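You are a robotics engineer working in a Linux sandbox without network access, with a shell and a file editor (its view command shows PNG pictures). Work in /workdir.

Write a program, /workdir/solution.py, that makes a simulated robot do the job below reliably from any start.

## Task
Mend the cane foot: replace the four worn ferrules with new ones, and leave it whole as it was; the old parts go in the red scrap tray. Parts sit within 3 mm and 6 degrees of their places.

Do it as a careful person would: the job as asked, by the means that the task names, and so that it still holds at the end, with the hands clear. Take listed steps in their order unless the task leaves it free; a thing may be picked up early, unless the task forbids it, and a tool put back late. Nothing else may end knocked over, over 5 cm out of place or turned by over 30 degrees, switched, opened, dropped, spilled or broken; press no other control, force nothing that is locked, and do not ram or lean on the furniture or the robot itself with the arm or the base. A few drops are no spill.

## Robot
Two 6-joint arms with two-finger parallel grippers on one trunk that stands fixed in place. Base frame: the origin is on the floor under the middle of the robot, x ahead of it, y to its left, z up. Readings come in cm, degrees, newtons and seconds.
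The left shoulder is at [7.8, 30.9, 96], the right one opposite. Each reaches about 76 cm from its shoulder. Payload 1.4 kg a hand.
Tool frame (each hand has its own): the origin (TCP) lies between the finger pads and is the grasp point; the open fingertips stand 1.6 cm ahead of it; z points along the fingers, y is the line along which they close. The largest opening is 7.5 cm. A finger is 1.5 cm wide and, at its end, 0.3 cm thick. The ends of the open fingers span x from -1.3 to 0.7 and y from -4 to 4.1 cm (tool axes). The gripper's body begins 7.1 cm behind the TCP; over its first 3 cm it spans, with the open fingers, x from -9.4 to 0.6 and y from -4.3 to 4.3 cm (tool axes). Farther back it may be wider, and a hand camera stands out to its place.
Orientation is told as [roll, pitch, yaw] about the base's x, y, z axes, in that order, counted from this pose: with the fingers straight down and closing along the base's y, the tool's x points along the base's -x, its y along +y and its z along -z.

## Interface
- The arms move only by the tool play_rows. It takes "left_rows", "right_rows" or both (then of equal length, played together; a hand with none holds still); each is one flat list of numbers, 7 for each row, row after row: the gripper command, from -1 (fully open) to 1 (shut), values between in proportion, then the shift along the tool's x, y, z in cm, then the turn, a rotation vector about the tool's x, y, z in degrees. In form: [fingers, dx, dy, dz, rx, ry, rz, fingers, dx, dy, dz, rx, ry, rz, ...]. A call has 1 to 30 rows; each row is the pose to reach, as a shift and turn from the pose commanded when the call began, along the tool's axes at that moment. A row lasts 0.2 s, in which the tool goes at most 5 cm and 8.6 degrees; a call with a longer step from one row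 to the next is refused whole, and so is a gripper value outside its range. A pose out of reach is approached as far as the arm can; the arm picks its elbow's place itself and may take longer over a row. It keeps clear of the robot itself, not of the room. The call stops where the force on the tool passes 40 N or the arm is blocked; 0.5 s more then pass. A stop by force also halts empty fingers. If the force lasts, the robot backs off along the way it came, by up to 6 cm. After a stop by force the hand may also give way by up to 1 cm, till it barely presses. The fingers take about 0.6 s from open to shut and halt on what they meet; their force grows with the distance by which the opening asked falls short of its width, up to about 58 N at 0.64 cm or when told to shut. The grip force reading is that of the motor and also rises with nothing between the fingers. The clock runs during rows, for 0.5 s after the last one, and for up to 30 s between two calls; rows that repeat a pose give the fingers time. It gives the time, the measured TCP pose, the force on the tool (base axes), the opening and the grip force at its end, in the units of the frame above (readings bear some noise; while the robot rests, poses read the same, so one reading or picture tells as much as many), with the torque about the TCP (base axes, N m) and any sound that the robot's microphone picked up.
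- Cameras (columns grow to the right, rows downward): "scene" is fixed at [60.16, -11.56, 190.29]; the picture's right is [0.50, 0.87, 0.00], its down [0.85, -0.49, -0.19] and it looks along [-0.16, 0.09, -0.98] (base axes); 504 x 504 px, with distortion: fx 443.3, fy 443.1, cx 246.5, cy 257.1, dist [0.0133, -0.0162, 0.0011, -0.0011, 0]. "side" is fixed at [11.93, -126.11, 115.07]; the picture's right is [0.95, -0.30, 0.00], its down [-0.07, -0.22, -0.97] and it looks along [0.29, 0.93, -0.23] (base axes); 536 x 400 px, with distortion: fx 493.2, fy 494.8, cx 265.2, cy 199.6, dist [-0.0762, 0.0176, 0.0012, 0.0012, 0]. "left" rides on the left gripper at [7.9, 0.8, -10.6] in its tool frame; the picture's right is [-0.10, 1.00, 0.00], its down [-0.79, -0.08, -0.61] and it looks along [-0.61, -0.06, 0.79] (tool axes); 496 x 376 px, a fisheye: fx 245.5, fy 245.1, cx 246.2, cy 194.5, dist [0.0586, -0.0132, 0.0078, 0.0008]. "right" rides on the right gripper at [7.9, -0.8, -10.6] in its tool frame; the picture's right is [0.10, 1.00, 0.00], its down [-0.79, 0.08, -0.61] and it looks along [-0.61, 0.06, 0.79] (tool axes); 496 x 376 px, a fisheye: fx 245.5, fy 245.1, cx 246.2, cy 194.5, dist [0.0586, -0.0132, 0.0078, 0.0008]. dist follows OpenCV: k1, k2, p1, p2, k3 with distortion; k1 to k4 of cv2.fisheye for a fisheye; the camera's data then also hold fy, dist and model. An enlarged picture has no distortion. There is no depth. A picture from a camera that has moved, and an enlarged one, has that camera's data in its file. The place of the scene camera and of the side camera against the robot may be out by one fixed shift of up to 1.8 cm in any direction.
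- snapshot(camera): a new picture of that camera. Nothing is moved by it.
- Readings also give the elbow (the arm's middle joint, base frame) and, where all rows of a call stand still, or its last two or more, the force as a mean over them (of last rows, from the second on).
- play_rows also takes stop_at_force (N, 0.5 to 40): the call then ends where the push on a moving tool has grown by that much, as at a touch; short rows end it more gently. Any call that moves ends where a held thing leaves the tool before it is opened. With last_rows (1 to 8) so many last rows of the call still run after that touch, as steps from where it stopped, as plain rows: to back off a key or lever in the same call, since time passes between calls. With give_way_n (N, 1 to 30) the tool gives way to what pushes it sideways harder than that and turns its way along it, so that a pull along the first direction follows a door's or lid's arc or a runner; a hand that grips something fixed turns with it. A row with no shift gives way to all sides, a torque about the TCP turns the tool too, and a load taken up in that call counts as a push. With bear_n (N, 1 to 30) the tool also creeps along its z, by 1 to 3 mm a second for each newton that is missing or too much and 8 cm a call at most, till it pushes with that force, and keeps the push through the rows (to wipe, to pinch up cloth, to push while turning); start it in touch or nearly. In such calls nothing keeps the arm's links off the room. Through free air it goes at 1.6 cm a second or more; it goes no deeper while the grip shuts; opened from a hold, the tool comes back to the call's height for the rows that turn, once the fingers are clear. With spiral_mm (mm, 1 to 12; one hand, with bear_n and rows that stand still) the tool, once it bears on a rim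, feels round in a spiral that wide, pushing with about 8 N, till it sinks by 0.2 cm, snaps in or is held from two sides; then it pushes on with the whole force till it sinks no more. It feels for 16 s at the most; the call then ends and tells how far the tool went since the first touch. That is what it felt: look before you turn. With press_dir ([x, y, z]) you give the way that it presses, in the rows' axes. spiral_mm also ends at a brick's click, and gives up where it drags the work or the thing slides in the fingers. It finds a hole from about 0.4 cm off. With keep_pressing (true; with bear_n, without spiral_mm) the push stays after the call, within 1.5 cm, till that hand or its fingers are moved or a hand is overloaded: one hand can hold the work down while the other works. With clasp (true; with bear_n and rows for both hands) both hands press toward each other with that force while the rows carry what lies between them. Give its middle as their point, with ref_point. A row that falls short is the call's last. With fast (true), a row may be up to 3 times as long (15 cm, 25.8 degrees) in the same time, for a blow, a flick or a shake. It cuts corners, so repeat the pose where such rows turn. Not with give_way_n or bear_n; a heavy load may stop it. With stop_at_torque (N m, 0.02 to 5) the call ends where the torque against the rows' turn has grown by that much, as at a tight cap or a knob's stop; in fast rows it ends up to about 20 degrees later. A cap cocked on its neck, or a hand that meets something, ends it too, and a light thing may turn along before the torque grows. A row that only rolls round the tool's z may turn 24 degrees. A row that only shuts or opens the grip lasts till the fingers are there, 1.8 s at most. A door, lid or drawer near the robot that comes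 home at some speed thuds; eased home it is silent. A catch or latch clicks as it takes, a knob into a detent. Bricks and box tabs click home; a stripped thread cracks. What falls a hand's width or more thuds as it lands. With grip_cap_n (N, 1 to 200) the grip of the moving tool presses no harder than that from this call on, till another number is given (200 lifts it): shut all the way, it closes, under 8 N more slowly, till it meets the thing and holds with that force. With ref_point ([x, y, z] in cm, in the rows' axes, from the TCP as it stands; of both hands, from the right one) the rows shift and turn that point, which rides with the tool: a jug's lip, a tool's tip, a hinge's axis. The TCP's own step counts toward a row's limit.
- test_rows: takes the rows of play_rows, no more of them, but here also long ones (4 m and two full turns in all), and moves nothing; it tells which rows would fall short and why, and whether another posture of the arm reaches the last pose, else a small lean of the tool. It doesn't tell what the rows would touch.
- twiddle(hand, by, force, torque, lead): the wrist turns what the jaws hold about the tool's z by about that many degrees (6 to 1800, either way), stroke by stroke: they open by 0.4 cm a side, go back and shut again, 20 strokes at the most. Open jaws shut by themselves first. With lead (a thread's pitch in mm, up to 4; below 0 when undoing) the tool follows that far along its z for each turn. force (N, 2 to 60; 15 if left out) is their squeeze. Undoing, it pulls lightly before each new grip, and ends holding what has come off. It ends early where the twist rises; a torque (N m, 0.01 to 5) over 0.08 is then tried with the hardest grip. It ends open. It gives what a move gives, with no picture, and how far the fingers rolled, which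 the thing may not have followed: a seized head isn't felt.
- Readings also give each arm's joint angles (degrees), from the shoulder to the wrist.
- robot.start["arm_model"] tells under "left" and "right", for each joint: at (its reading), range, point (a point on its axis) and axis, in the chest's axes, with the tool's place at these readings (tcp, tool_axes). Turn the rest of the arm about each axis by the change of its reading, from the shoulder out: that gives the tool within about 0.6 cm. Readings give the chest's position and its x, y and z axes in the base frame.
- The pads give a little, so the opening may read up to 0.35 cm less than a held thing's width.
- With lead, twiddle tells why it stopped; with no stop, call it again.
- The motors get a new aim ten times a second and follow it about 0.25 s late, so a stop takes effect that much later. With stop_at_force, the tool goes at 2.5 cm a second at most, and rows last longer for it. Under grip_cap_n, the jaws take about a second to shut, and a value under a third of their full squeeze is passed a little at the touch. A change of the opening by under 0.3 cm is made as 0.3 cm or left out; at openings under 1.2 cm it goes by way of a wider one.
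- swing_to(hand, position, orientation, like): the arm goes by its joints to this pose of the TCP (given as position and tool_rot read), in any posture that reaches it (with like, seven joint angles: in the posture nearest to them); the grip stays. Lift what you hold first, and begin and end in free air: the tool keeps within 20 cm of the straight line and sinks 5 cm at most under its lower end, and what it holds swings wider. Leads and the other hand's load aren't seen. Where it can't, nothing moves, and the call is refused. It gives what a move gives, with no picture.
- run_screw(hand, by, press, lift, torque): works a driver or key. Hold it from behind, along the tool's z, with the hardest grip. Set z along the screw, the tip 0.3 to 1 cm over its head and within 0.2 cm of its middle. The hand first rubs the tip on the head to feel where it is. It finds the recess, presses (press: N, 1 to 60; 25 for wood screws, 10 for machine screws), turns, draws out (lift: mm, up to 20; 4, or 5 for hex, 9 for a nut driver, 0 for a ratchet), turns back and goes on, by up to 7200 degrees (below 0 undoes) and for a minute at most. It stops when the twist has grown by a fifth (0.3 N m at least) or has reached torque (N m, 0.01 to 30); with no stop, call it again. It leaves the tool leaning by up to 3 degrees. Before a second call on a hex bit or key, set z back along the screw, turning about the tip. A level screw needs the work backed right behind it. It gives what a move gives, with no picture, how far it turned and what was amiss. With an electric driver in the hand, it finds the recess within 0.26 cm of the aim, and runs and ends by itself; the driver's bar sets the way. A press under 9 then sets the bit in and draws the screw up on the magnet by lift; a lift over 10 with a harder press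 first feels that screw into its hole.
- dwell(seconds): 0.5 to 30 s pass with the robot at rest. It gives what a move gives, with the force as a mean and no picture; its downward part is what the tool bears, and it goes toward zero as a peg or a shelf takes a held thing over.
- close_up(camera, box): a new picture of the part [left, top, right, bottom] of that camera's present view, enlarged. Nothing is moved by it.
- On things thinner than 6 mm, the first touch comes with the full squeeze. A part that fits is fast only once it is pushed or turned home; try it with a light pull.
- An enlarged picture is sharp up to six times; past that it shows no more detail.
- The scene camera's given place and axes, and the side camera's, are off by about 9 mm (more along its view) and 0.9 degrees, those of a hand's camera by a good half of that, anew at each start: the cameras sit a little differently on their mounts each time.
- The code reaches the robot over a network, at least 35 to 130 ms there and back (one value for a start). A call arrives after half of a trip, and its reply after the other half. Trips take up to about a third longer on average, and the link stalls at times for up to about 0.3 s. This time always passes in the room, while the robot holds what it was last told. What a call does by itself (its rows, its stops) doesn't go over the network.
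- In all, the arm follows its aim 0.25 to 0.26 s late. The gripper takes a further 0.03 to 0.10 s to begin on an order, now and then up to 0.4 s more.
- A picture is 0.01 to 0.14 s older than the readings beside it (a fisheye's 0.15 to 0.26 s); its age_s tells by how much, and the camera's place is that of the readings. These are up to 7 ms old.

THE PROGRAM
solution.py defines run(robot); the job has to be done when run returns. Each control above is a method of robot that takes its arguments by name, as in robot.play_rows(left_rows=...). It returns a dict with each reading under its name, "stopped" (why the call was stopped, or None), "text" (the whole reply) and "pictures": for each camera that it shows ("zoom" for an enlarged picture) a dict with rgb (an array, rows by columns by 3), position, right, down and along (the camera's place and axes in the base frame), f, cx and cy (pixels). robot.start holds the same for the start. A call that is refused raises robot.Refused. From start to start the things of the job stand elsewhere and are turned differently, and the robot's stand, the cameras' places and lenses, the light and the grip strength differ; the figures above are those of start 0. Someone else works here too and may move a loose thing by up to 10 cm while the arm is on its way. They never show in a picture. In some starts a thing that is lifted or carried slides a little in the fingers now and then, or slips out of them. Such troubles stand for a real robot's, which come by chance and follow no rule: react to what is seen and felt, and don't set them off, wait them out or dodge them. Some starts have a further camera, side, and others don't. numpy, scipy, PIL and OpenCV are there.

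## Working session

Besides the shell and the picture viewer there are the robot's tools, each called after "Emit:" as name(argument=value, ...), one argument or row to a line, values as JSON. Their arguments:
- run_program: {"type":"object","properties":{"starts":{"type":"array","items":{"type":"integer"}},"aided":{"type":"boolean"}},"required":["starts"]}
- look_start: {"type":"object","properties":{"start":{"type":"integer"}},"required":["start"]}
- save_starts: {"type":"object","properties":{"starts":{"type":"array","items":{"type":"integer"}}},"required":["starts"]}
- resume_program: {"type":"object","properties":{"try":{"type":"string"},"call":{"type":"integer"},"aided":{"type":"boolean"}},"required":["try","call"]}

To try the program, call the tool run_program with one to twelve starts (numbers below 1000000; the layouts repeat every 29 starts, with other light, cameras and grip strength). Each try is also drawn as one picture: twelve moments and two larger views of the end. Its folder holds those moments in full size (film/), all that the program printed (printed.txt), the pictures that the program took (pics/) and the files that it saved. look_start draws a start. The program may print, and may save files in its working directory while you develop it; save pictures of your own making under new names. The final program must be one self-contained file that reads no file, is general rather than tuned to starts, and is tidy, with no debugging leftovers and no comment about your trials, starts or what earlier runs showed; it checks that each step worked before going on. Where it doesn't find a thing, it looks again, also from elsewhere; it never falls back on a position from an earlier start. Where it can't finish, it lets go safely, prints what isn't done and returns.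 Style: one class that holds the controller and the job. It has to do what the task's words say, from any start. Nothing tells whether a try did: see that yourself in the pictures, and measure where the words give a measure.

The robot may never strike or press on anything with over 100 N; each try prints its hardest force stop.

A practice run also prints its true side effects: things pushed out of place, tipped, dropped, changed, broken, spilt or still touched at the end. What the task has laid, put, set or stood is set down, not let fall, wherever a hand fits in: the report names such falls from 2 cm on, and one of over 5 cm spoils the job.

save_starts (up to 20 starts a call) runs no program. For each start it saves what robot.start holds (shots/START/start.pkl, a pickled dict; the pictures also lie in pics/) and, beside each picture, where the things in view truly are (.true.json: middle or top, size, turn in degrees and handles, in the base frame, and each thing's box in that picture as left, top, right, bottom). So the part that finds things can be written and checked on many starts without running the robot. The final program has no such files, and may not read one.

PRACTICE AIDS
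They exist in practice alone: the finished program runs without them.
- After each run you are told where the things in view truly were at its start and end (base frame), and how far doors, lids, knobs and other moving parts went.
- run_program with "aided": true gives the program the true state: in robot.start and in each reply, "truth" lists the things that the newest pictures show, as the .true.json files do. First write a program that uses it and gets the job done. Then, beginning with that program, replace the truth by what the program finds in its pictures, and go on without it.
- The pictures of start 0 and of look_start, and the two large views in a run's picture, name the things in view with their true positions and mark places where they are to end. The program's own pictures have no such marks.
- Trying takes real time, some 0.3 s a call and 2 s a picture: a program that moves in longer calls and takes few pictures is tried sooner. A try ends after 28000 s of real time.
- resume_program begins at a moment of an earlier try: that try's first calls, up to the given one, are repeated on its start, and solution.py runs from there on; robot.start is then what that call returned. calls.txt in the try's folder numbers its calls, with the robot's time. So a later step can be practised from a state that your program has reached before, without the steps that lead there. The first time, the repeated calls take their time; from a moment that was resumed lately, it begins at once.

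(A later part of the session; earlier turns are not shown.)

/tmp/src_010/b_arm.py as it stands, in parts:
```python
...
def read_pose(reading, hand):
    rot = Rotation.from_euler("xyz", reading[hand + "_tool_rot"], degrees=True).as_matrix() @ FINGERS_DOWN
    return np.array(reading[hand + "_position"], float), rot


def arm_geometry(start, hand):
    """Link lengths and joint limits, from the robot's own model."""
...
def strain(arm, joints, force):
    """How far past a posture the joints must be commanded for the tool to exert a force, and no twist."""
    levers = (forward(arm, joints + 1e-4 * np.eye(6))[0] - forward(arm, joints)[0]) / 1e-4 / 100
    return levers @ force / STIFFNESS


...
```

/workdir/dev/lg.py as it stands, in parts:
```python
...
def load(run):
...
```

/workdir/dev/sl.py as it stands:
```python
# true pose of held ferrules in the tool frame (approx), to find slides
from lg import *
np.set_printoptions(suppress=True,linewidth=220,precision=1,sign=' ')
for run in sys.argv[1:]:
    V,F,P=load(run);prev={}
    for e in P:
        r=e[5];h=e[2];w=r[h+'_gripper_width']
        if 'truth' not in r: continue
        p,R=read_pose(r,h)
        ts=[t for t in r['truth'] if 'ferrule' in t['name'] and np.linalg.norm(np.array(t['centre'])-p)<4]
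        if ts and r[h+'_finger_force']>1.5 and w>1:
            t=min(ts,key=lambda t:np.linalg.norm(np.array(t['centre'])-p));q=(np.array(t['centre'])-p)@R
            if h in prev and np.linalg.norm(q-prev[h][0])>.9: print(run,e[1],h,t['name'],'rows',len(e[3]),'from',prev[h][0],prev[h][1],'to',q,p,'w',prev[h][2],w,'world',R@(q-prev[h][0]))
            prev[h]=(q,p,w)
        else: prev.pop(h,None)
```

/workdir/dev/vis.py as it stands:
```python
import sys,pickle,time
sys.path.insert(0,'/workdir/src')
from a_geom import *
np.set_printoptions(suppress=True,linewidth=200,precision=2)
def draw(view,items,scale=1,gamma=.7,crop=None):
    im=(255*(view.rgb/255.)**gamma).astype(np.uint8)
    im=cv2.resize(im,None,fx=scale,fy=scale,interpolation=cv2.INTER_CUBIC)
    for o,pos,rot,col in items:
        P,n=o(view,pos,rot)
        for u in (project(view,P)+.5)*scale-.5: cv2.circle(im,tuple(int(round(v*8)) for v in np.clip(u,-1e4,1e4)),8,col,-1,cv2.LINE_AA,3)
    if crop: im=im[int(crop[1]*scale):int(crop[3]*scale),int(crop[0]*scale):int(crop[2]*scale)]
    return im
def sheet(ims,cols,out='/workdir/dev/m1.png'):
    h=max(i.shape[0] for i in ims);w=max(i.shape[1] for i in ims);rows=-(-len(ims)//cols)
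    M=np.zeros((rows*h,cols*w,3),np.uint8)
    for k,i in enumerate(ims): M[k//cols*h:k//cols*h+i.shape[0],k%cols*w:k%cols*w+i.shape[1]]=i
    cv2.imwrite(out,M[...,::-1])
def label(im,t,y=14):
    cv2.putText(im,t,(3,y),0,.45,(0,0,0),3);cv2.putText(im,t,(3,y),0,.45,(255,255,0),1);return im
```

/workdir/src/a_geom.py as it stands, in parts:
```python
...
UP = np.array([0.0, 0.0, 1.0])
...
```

```bash
cd /workdir; python dev/sl.py $(ls runs/*/log.pkl | cut -d/ -f2 | grep -E "^(010|014)"); cat > /tmp/p2.py <<'E'
import sys; sys.path.insert(0,'/workdir/dev')
from lg import *
np.set_printoptions(suppress=True, linewidth=200, precision=1,sign=' ')
run=sys.argv[1];ns=list(map(int,sys.argv[2:]))
s=int(run.split('start')[1])%29
start=pickle.load(open(f'/workdir/shots/{s}/start.pkl','rb'))
V,F,P=load(run)
for e in P:
    if e[1] in ns:
        arm=arm_geometry(start,e[2]);r=e[5]
        print(e[1],e[2],len(e[3]),'aim',np.degrees(e[3][-1]),'lead',np.degrees(e[3][-1]-e[4]),'at',r[e[2]+'_position'],'F',r[e[2]+'_force'],r[e[2]+'_wrist_torque'])
print(np.degrees(arm.limits))
E
python /tmp/p2.py 014_start9 167 168 170 183 185 186 188 310 312 313;  python /tmp/p2.py 014_start18 159 161 162 164 166 168 170
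```

```text
010_start1 27 right worn ferrule rows 15 from [ 0.9 -0.8  1.2] [42.5 -3.5 95.5] to [ 0.9  0.1  1.5] [ 58.2 -29.   84.3] w 3.07 3.07 world [-0.3  0.8 -0.2]
010_start1 78 right new ferrule rows 27 from [ 1.9  0.6  2.2] [ 44.    9.6  80.5] to [ 2.  -0.4  2. ] [ 42.3 -20.6  92.2] w 2.94 2.94 world [ 0.2 -1.   0.1]
010_start1 85 right new ferrule rows 18 from [ 2.  -0.3  2.1] [ 40.7 -20.   90.7] to [ 2.   0.5  1.5] [ 21.2 -45.3 102.2] w 2.94 2.94 world [ 0.4  0.7  0.5]
010_start1 92 right new ferrule rows 13 from [ 2.   0.5  1.5] [ 21.2 -45.3 102.2] to [ 1.8  0.   2.3] [ 46.2 -43.5  80.5] w 2.94 2.94 world [-0.4  0.3 -0.8]
010_start1 104 right new ferrule rows 14 from [ 2.2 -0.6  2.2] [ 42.3 -20.9  92.7] to [ 1.8  0.4  1.6] [ 21.3 -45.4 102.7] w 2.94 2.94 world [ 0.8  0.6  0.7]
010_start1 111 right new ferrule rows 12 from [ 1.8  0.4  1.6] [ 21.3 -45.4 102.7] to [ 1.6 -0.5  1.8] [ 46.9 -42.6  80.3] w 2.94 2.94 world [-0.9 -0.1 -0.2]
010_start1 128 right new ferrule rows 14 from [ 2.2 -0.4  1.8] [ 41.4 -21.8  94.6] to [ 1.8  0.4  1.1] [ 21.3 -45.1 102.8] w 2.94 2.94 world [ 0.7  0.4  0.8]
010_start1 164 right new ferrule rows 15 from [ 2.5 -0.4  1.9] [ 40.5 -22.5  92.7] to [ 2.   0.5  1.2] [ 21.4 -45.2 102.9] w 2.78 2.78 world [ 0.8  0.4  0.8]
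010_start1 216 right new ferrule rows 15 from [ 1.8  0.5  1.8] [ 21.4 -45.3 102.5] to [ 1.3 -0.3  2.6] [ 44.6 -38.6  80.5] w 3.1 3.1 world [-0.7  0.4 -0.9]
010_start1 228 right new ferrule rows 30 from [ 2.2 -0.9  2.4] [ 42.2 -21.   92.2] to [ 1.3 -0.6  1.7] [ 42.9 -20.1  92. ] w 3.14 3.14 world [ 0.6  0.5  0.9]
010_start12 50 right worn ferrule rows 8 from [ 0.5  0.1  0.9] [ 59.5 -13.2  97.5] to [-0.6  0.2  0.4] [ 54.7 -14.6  98.3] w 3.08 3.08 world [ 0.7  0.4  0.8]
010_start12 51 right worn ferrule rows 10 from [-0.6  0.2  0.4] [ 54.7 -14.6  98.3] to [ 0.9  0.3  0.9] [ 60.2 -38.4  82.5] w 3.08 3.08 world [-0.7 -0.4 -1.3]
010_start12 304 right new ferrule rows 13 from [ 1.2 -0.3  1.1] [ 21.4 -45.5 102.7] to [ 0.9  0.4  0.6] [ 45.5 -53.   80.3] w 2.95 2.95 world [ 0.4 -0.7  0.4]
010_start16 188 right new ferrule rows 10 from [ 1.2  0.3  1.6] [ 54.8 -26.3  89.8] to [ 2.4  0.4  2.2] [ 54.3 -26.4  90.6] w 3.04 2.68 world [-0.3 -0.1 -1.3]
010_start16 247 left new ferrule rows 5 from [ 1.4  0.   0.3] [ 49.3  29.9  77.1] to [ 1.6  0.   1.3] [ 49.   29.9  81.4] w 2.93 2.7 world [ 0. -0. -1.]
010_start16 259 right new ferrule rows 26 from [ 0.7  0.1  1.3] [ 46.    7.6  80.2] to [ 1.6  0.1  1.1] [ 54.2 -27.1  91.9] w 2.94 2.94 world [-0.7 -0.4 -0.6]
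010_start16 281 right new ferrule rows 10 from [-1.3 -0.1  0.1] [ 53.2 -26.5  84.2] to [-0.6 -0.1  0.9] [ 53.6 -26.5  85.1] w 3.04 3.04 world [-0.5 -0.  -0.9]
010_start9 52 right worn ferrule rows 10 from [ 1.8 -0.2  1.7] [ 54.8 -14.3 100.8] to [ 1.1  0.5  1.6] [ 62.  -34.2  82. ] w 3.06 3.06 world [ 0.5  0.6  0.4]
010_start9 78 right new ferrule rows 23 from [-0.3  0.3  1.7] [ 46.3   2.1  81.6] to [ 1.1  0.2  1.8] [ 42.2 -31.6  91.9] w 2.92 2.92 world [-0.6  0.1 -1.2]
010_start9 334 right new ferrule rows 18 from [ 1.2  0.7  1.3] [ 48.1 -56.1  80.5] to [ 2.1  0.1  1.6] [ 42.1 -31.8  92.2] w 2.96 2.96 world [-0.3 -0.5 -1. ]
014_start0 167 right new ferrule rows 29 from [-0.  -0.5  0.4] [45.1 -1.8 80.1] to [ 0.7  0.1  0.5] [ 53.7 -31.1  91.6] w 2.96 2.96 world [-0.1  0.7 -0.6]
014_start1 27 right worn ferrule rows 18 from [ 0.3 -0.8  0.9] [42.  -3.8 91.9] to [ 0.3  0.1  1.2] [ 58.2 -29.   84.2] w 3.04 3.04 world [-0.6  0.8 -0.2]
014_start1 147 right new ferrule rows 21 from [ 1.7  0.4  2. ] [ 43.9   9.7  79.8] to [ 2.  -0.7  1.8] [41.9 -3.3 92. ] w 2.94 3.1 world [ 0.4 -1.1 -0. ]
014_start1 245 right new ferrule rows 32 from [ 2.3 -1.1  0.9] [ 46.8  10.5  81.3] to [ 2.  -0.2  0.1] [ 46.9 -42.5  79.1] w 2.94 2.94 world [ 0.9 -0.1  0.9]
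014_start12 27 right worn ferrule rows 18 from [ 0.2  0.4  1.3] [ 42.4 -14.9  91.8] to [ 0.  -0.3  0.8] [ 60.4 -44.   83.7] w 3.08 3.08 world [-0.1 -0.8  0.5]
014_start18 27 right worn ferrule rows 15 from [-0.2  0.5  1.2] [ 42.2 -15.2  91.9] to [-0.4 -0.3  0.6] [ 60.1 -40.8  83.7] w 3.07 3.07 world [ 0.1 -0.9  0.7]
014_start18 78 right new ferrule rows 28 from [-0.3  0.4  1.2] [46.  -2.2 81.1] to [ 0.1  0.1  0.2] [ 41.5 -31.4  91.1] w 2.94 2.94 world [-1.   0.2  0.4]
014_start18 125 right new ferrule rows 20 from [ 1.2 -0.3  1. ] [ 46.7   1.5  80. ] to [ 0.2  0.7  0.3] [ 42.2 -15.4  91.8] w 2.96 2.96 world [-0.5  0.9  1.2]
014_start18 166 right new ferrule rows 32 from [-0.2  0.2  0.8] [ 46.2   6.3  80.2] to [ 0.1 -0.  -0.1] [ 53.7 -31.3  91.9] w 2.99 2.99 world [-0.9  0.3  0.4]
014_start18 206 right new ferrule rows 23 from [-0.4  0.4  0.7] [45.  -3.5 80.5] to [-0.2  0.3 -0.5] [ 53.9 -15.4  91.2] w 3.02 3.02 world [-0.8 -0.6  0.7]
014_start4 140 left new ferrule rows 18 from [ 0.4 -0.2  1.5] [ 24.2  61.5  81.2] to [ 0.4  0.1  0.4] [ 48.   28.5  91.6] w 2.93 2.93 world [-0.7  0.3  0.8]
014_start4 173 left new ferrule rows 24 from [ 0.   0.2  1.8] [  9.3  56.6  82.7] to [ 0.1 -0.1  0.5] [ 51.7   8.   91.4] w 2.96 2.96 world [-1.   0.1  0.9]
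014_start4 199 left new ferrule rows 29 from [ 1.4 -0.2  0.3] [ 28.1  31.   79.9] to [ 0.8  0.2  0.8] [ 60.5  16.1  91.6] w 2.94 2.94 world [ 0.7  0.6  0.1]
014_start9 128 left new ferrule rows 16 from [-0.8  0.2  0.8] [ 51.6  23.4  80.2] to [-1.2 -0.6  0.6] [44.6 -2.  79.3] w 2.92 2.92 world [-0.3 -0.8  0.4]
014_start9 140 right new ferrule rows 21 from [ 1.7  1.2  1.7] [44.7 -1.3 80.5] to [ 1.6 -0.   1.8] [ 42.4 -14.   92.4] w 2.92 2.92 world [ 0.7 -1.  -0. ]
014_start9 167 right new ferrule rows 28 from [ 2.1  0.1  0.6] [ 43.  -14.3  93.9] to [ 1.2  0.8  0.7] [ 47.3 -49.7  80.1] w 3.13 3.13 world [ 0.3 -0.9 -0.5]
014_start9 189 right new ferrule rows 27 from [ 1.1  0.5  1.7] [ 48.6 -49.7  80.8] to [ 1.6 -0.3  1.4] [ 42.  -14.6  92. ] w 2.96 2.96 world [-0.3 -1.  -0.3]
014_start9 206 right new ferrule rows 29 from [ 2.1  0.1  0.9] [ 42.5 -14.7  91.1] to [ 1.2  0.4  0.8] [ 46.8 -48.7  79.8] w 2.96 2.96 world [-0.2 -0.9  0.1]
014_start9 229 right new ferrule rows 27 from [ 0.8  0.5  1.8] [ 47.7 -49.2  80.8] to [ 1.4 -0.3  1.5] [ 42.4 -14.7  91.7] w 2.92 2.92 world [-0.3 -1.  -0.3]
014_start9 240 right new ferrule rows 27 from [ 1.7  0.   1.3] [ 41.9 -14.9  92.9] to [ 1.   0.5  1.4] [ 46.4 -49.5  80. ] w 3.09 3.09 world [-0.  -0.9 -0.3]
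014_start9 281 right new ferrule rows 24 from [ 1.6  1.   1.4] [43.4 -3.2 80.1] to [ 1.7 -0.2  1.2] [ 42.4 -14.   92. ] w 3.06 3.06 world [ 0.3 -1.2  0.1]
167 right 28 aim [-41.2  31.2 -58.1 -70.1  32.4  76.4] lead [-0.2 -0.2 -1.8  1.6  1.   1. ] at [47.34, -49.71, 80.06] F [-7.1, 4.9, 1.2] [-0.06, 0.1, 0.11]
168 right 5 aim [-41.4  27.3 -60.6 -65.   32.8  75.3] lead [-0.3 -0.6 -3.   1.4  1.1 -0. ] at [47.36, -49.67, 76.77] F [-1.6, 0.2, 2.4] [-0.03, 0.1, -0.02]
170 right 6 aim [-41.1  36.  -54.9 -76.2  32.6  75.9] lead [-0.2  2.2 -1.2 -0.   0.5  0.4] at [47.75, -49.76, 83.07] F [-0.4, -0.6, -3.5] [-0.11, 0.01, 0.06]
183 right 16 aim [-39.5  33.8 -58.1 -68.3  31.4  86.5] lead [-0.1 -0.6 -1.3  0.9  0.8  1.1] at [49.46, -49.89, 81.87] F [-8.0, 7.3, 2.0] [-0.09, 0.02, 0.04]
185 right 6 aim [-39.5  27.3 -58.1 -64.5  26.9  81.7] lead [-0.1 -0.4 -1.9  1.9 -0.9 -0.1] at [48.26, -49.73, 76.26] F [-5.7, 2.7, 2.0] [0.07, 0.02, -0.08]
186 right 3 aim [-39.5  29.  -59.  -63.7  28.7  81.4] lead [-0.1  1.2 -2.9  1.7  0.8  0.1] at [48.6, -49.99, 76.33] F [2.8, -3.5, -1.3] [0.01, 0.08, 0.03]
188 right 5 aim [-39.5  34.1 -54.8 -73.5  28.7  81.5] lead [-0.2  2.4 -1.6  0.3  0.7  0.1] at [48.57, -49.73, 80.8] F [0.4, -1.6, -3.7] [-0.11, 0.04, -0.05]
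310 right 27 aim [-40.2  34.1 -57.6 -69.1  31.7  84.9] lead [-0.5 -0.5 -1.3  1.1  0.9  0.9] at [49.29, -50.0, 82.3] F [-7.7, 7.4, 1.5] [-0.04, 0.1, 0.04]
312 right 5 aim [-41.8  25.9 -55.5 -66.6  33.4  78.5] lead [-0.8 -1.1 -1.8  2.3 -0.7 -0.3] at [48.71, -50.03, 78.04] F [-7.4, 8.3, 5.3] [-0.05, 0.15, -0.03]
313 right 3 aim [-42.1  25.6 -57.5 -65.7  31.8  77.9] lead [-1.  -1.1 -3.5  3.1 -2.4 -0.2] at [48.48, -49.97, 77.83] F [-0.5, 2.9, 6.3] [0.0, 0.05, -0.02]
[[-148.   -28.  -161.2 -101.8  -88.  -118. ]
 [ 173.   178.    11.8   74.2   88.   118. ]]
159 right 30 aim [  56.9   27.   -46.3  -61.6  -31.6 -106. ] lead [ 1.2 -0.6  0.8 -0.3 -0.7  0.4] at [46.21, 7.39, 80.8] F [-4.2, -4.9, 1.1] [0.04, 0.13, -0.04]
161 right 5 aim [  55.3   23.2  -50.7  -54.8  -28.4 -108. ] lead [ 0.8 -0.5 -0.8  0.7  1.3  0.2] at [46.48, 6.28, 76.15] F [-2.0, -2.8, 2.9] [-0.08, -0.02, -0.07]
162 right 3 aim [  56.2   25.   -50.5  -54.6  -27.9 -107.5] lead [ 1.4  1.2 -0.6  0.7  1.6  0.6] at [46.32, 6.59, 76.22] F [2.6, 5.0, -0.4] [-0.1, -0.03, -0.08]
164 right 5 aim [  55.8   30.5  -48.2  -62.7  -28.4 -107.8] lead [ 1.1  2.1  0.9 -1.   0.9  0.5] at [46.22, 6.28, 80.21] F [0.4, -0.1, -3.6] [0.05, -0.1, -0.04]
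166 right 32 aim [  6.   70.3 -93.4 -21.7 -26.8  25.1] lead [ 0.6 -0.1 -0.5  1.5 -0.5  1.6] at [53.73, -31.26, 91.88] F [-5.4, -0.3, -1.0] [0.01, 0.13, 0.09]
168 right 9 aim [  4.6  65.5 -97.3 -14.5 -24.8  25.2] lead [ 0.3 -0.5 -1.7  1.1 -0.6  0.2] at [54.56, -31.49, 88.27] F [0.4, 1.3, 3.5] [0.06, 0.11, 0.02]
170 right 7 aim [  5.1  64.1 -94.7 -18.2 -25.7  25. ] lead [ 0.3 -0.4 -2.   1.3 -0.6  0.1] at [54.56, -31.35, 87.95] F [0.3, 2.0, 2.1] [0.07, 0.06, 0.06]
[[-148.   -28.  -161.2 -101.8  -88.  -118. ]
 [ 173.   178.    11.8   74.2   88.   118. ]]
```

```bash
cd /workdir; cat > /tmp/p3.py <<'E'
import sys; sys.path.insert(0,'/workdir/dev')
from lg import *
np.set_printoptions(suppress=True, linewidth=220, precision=1,sign=' ')
run=sys.argv[1];a,b=map(int,sys.argv[2:4])
s=int(run.split('start')[1])%29
start=pickle.load(open(f'/workdir/shots/{s}/start.pkl','rb'))
V,F,P=load(run);q=None
for e in P:
    if a<=e[1]<=b:
        h=e[2];arm=arm_geometry(start,h);r=e[5]
        if r[h+'_gripper_width']>3.5: continue
        p,R=read_pose(r,h)
        ts=[t['centre'] for t in r['truth'] if 'ferrule' in t['name'] and np.linalg.norm(np.array(t['centre'])-p)<4]
        if len(e[3])==2: q=e[4];print('--- joints',np.degrees(q),'tilt',np.degrees(np.arcsin(-R[2,0])).round(), 'strain/40N',np.degrees(strain(arm,q,40*UP)))
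        L=np.degrees(e[3]-q);k=np.argmax(np.abs(L).max(1))
        print(e[1],len(e[3]),'peak',k+1,L[k],'rows',np.abs(L).max(1),(r['stopped'] or '')[:52],ts,r[h+'_finger_force'])
E
python /tmp/p3.py 014_start21 43 112; python /tmp/p3.py 014_start9 39 60; cat dev/bl.py | head -20
```

```text
--- joints [ 30.1  44.4 -55.5 -57.9   0.9   0.6] tilt 21.0 strain/40N [  0.   13.8   8.4  10.3   0.6   0.2]
48 2 peak 1 [-0.1  1.8  0.6 -0.3  0.8 -0.2] rows [ 1.8  1.8]  [[49.5, -4.5, 84.4]] 52.9
50 11 peak 5 [-0.3 11.3  6.4  8.2  1.   0.5] rows [  3.5   6.    8.5  10.4  11.3  11.3   9.8   7.6   5.8   4.9   4.9]  [[49.5, -4.5, 84.4]] 52.6
52 13 peak 6 [-0.1 13.7  7.9 10.   1.1  0.8] rows [  2.4   5.2   8.   10.6  12.7  13.7  13.7  12.2  10.    7.7   5.8   4.9   4.9]  [[49.5, -4.5, 84.4]] 53.5
54 15 peak 7 [-0.1 16.1  9.4 11.8  1.2  0.8] rows [  2.5   5.3   7.9  10.6  13.1  15.1  16.1  16.1  14.7  12.4  10.1   7.7   5.8   4.9   4.9]  [[49.5, -4.5, 84.4]] 53.4
--- joints [ 30.1  44.4 -55.7 -57.7   0.8   0.6] tilt 21.0 strain/40N [  0.   13.8   8.4  10.3   0.6   0.2]
55 2 peak 1 [-0.1 -0.4  0.8 -0.8 -0.2 -0.3] rows [ 0.8  0.8]  [[49.5, -4.5, 84.4]] 52.9
--- joints [ 30.   44.  -55.4 -58.7   1.    0.6] tilt 20.0 strain/40N [  0.   13.7   8.2   9.3   0.7   0.2]
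69 2 peak 1 [-0.2  1.6  0.6 -0.6  0.7  0.6] rows [ 1.6  1.6]  [[49.5, -4.5, 84.4]] 52.8
71 11 peak 5 [-0.4 10.9  5.7  7.4  0.9  0.7] rows [  3.2   5.7   8.1  10.   10.9  10.9   9.6   7.6   6.    5.2   5.2]  [[49.5, -4.5, 84.4]] 53.5
73 13 peak 6 [-0.3 13.3  7.1  9.   1.   0.7] rows [  2.4   5.1   7.7  10.3  12.3  13.3  13.3  12.    9.9   7.8   6.    5.2   5.2]  [[49.5, -4.5, 84.4]] 53.7
75 14 peak 7 [-0.2 15.7  8.6 10.7  1.1  0.8] rows [  2.4   5.1   7.7  10.3  12.8  14.7  15.7  15.7  14.   11.3   8.5   6.3   5.2   5.2]  [[49.5, -4.5, 84.4]] 53.1
--- joints [ 30.   44.1 -55.7 -58.3   1.    0.6] tilt 20.0 strain/40N [  0.   13.7   8.2   9.4   0.7   0.2]
76 2 peak 1 [-0.2  0.9  0.2 -1.   0.1  0. ] rows [ 1.  1.]  [[49.5, -4.5, 84.4]] 53.1
--- joints [ 30.2  44.8 -56.5 -56.8   0.6   0.6] tilt 21.0 strain/40N [  0.   13.8   8.4  10.8   0.4   0.1]
90 2 peak 1 [-0.1 -0.1 -0.2  0.5  0.4  0.6] rows [ 0.6  0.6]  [[49.5, -4.5, 84.4]] 53.3
91 12 peak 6 [-0.3 10.3  6.4  8.7  0.4  0.6] rows [  1.7   3.6   5.7   7.8   9.5  10.3  10.3   9.    7.    5.3   4.5   4.5]  [[49.5, -4.5, 84.4]] 52.6
93 12 peak 5 [-0.1 12.7  7.9 10.5  0.4  0.4] rows [  6.    8.1  10.2  11.9  12.7  12.7  11.4   9.3   7.1   5.4   4.5   4.5]  [[49.5, -4.5, 84.4]] 52.8
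95 15 peak 7 [-0.1 15.2  9.4 12.4  0.5  0.6] rows [  1.9   4.6   7.2   9.7  12.2  14.2  15.2  15.2  13.8  11.6   9.4   7.2   5.4   4.5   4.5]  [[49.5, -4.5, 84.4]] 53.1
--- joints [ 30.2  44.9 -56.8 -56.6   0.6   0.6] tilt 21.0 strain/40N [  0.   13.8   8.4  10.8   0.4   0.1]
96 2 peak 1 [-0.1 -1.1  0.8 -0.9 -0.2  0.5] rows [ 1.1  1.1]  [[49.5, -4.5, 84.4]] 53.1
--- joints [ 30.3  44.4 -55.3 -57.2   0.4   0.5] tilt 22.0 strain/40N [  0.   13.9   8.5  11.2   0.3   0.1]
109 2 peak 1 [-0.  -0.8 -0.5  0.7  0.5  0.7] rows [ 0.8  0.8]  [[49.5, -4.5, 84.4]] 52.8
110 12 peak 6 [-0.1 10.3  6.8  8.6  0.3  0.6] rows [  1.8   3.5   5.4   7.7   9.4  10.3  10.3   9.    7.    5.4   4.5   4.5]  [[49.5, -4.5, 84.4]] 52.8
112 12 peak 5 [-0.1 12.8  8.3 10.5  0.4  0.1] rows [  6.    8.2  10.3  11.9  12.8  12.8  11.4   9.3   7.2   5.4   4.5   4.5]  [[49.5, -4.5, 84.4]] 53.2
--- joints [ -1.6  47.2 -60.3 -56.4  -0.3  -1.8] tilt 21.0 strain/40N [-0.  13.4  8.3  9.9 -0.5 -0.2]
44 2 peak 1 [ 0.3  1.8 -0.5  0.5 -0.1  0.4] rows [ 1.8  1.8]  [[54.5, -31.5, 84.4]] 52.0
46 11 peak 5 [ 0.3 11.   6.3  7.9 -0.6 -0.4] rows [  3.4   5.9   8.3  10.1  11.   11.    9.5   7.2   5.3   4.4   4.4]  [[54.5, -31.5, 84.4]] 52.2
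48 13 peak 6 [ 0.2 13.4  7.8  9.6 -0.7 -0.6] rows [  2.2   5.    7.7  10.3  12.4  13.4  13.4  11.9   9.6   7.3   5.4   4.4   4.4]  [[57.0, -31.6, 86.8]] 51.8
49 4 peak 3 [  0.2   0.9  11.  -12.7   0.4   0.3] rows [  4.6  10.1  12.7  12.7]  [[54.7, -31.5, 90.6]] 52.1
50 12 peak 9 [-14.3 -16.3  25.1   7.   19.6 -22.8] rows [ 14.1  16.5  18.7  17.1  19.   20.9  22.8  24.4  25.1  22.8  22.8  22.8]  [[65.1, -42.5, 82.6]] 51.7
52 6 peak 5 [-13.3 -23.3  15.8  22.2  19.8 -21.8] rows [ 22.6  22.2  21.9  22.7  23.3  23.3]  [[65.4, -42.1, 76.7]] 52.1
--- joints [ 18.4  46.6 -59.6 -51.   -2.3   2.6] tilt 26.0 strain/40N [ 0.  14.1  8.9 15.2 -1.  -0.2]
59 2 peak 1 [ 0.2 -1.4 -0.3  0.4 -1.  -0.5] rows [ 1.4  1.4]  [[54.5, -14.5, 84.4]] 51.7
60 13 peak 7 [ 0.2 11.3  7.1 11.5 -1.3 -0.5] rows [  1.7   3.7   5.6   7.5   9.3  10.7  11.5  11.5  10.    7.8   6.    5.1   5.1]  [[59.1, -13.0, 92.3]] 51.2
from lg import *
np.set_printoptions(suppress=True,linewidth=200,precision=1)
for run in sys.argv[1:]:
    n=int(run.split('start')[1]);d=pickle.load(open(f'/workdir/shots/{n}/start.pkl','rb'));A={h:arm_geometry(d,h) for h in HANDS}
    V,F,P=load(run);prev={}
    for p in P:
        _,c,h,aims,j,r=p[:6];a=A[h]
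        j0=prev.get(h,j);prev[h]=j
        aim=aims[-1]
        if r['stopped']:
            k=int(r['stopped'].split('row ')[1].split()[0]);aim=aims[min(k,len(aims))-1];j=j0
        pa,Ra=forward(a,aim);pj,Rj=forward(a,j)
        e=np.linalg.norm(pa-pj)
        if e>7 or r['stopped']: print(run,c,h,'rows',len(aims),'err %.1f cm %.1f deg'%(e,np.degrees(np.linalg.norm(turn_vector(Ra@Rj.T)))),'lead',np.degrees(aim-j),'F',r[h+'_force'],(r['stopped'] or '')[:60])
```

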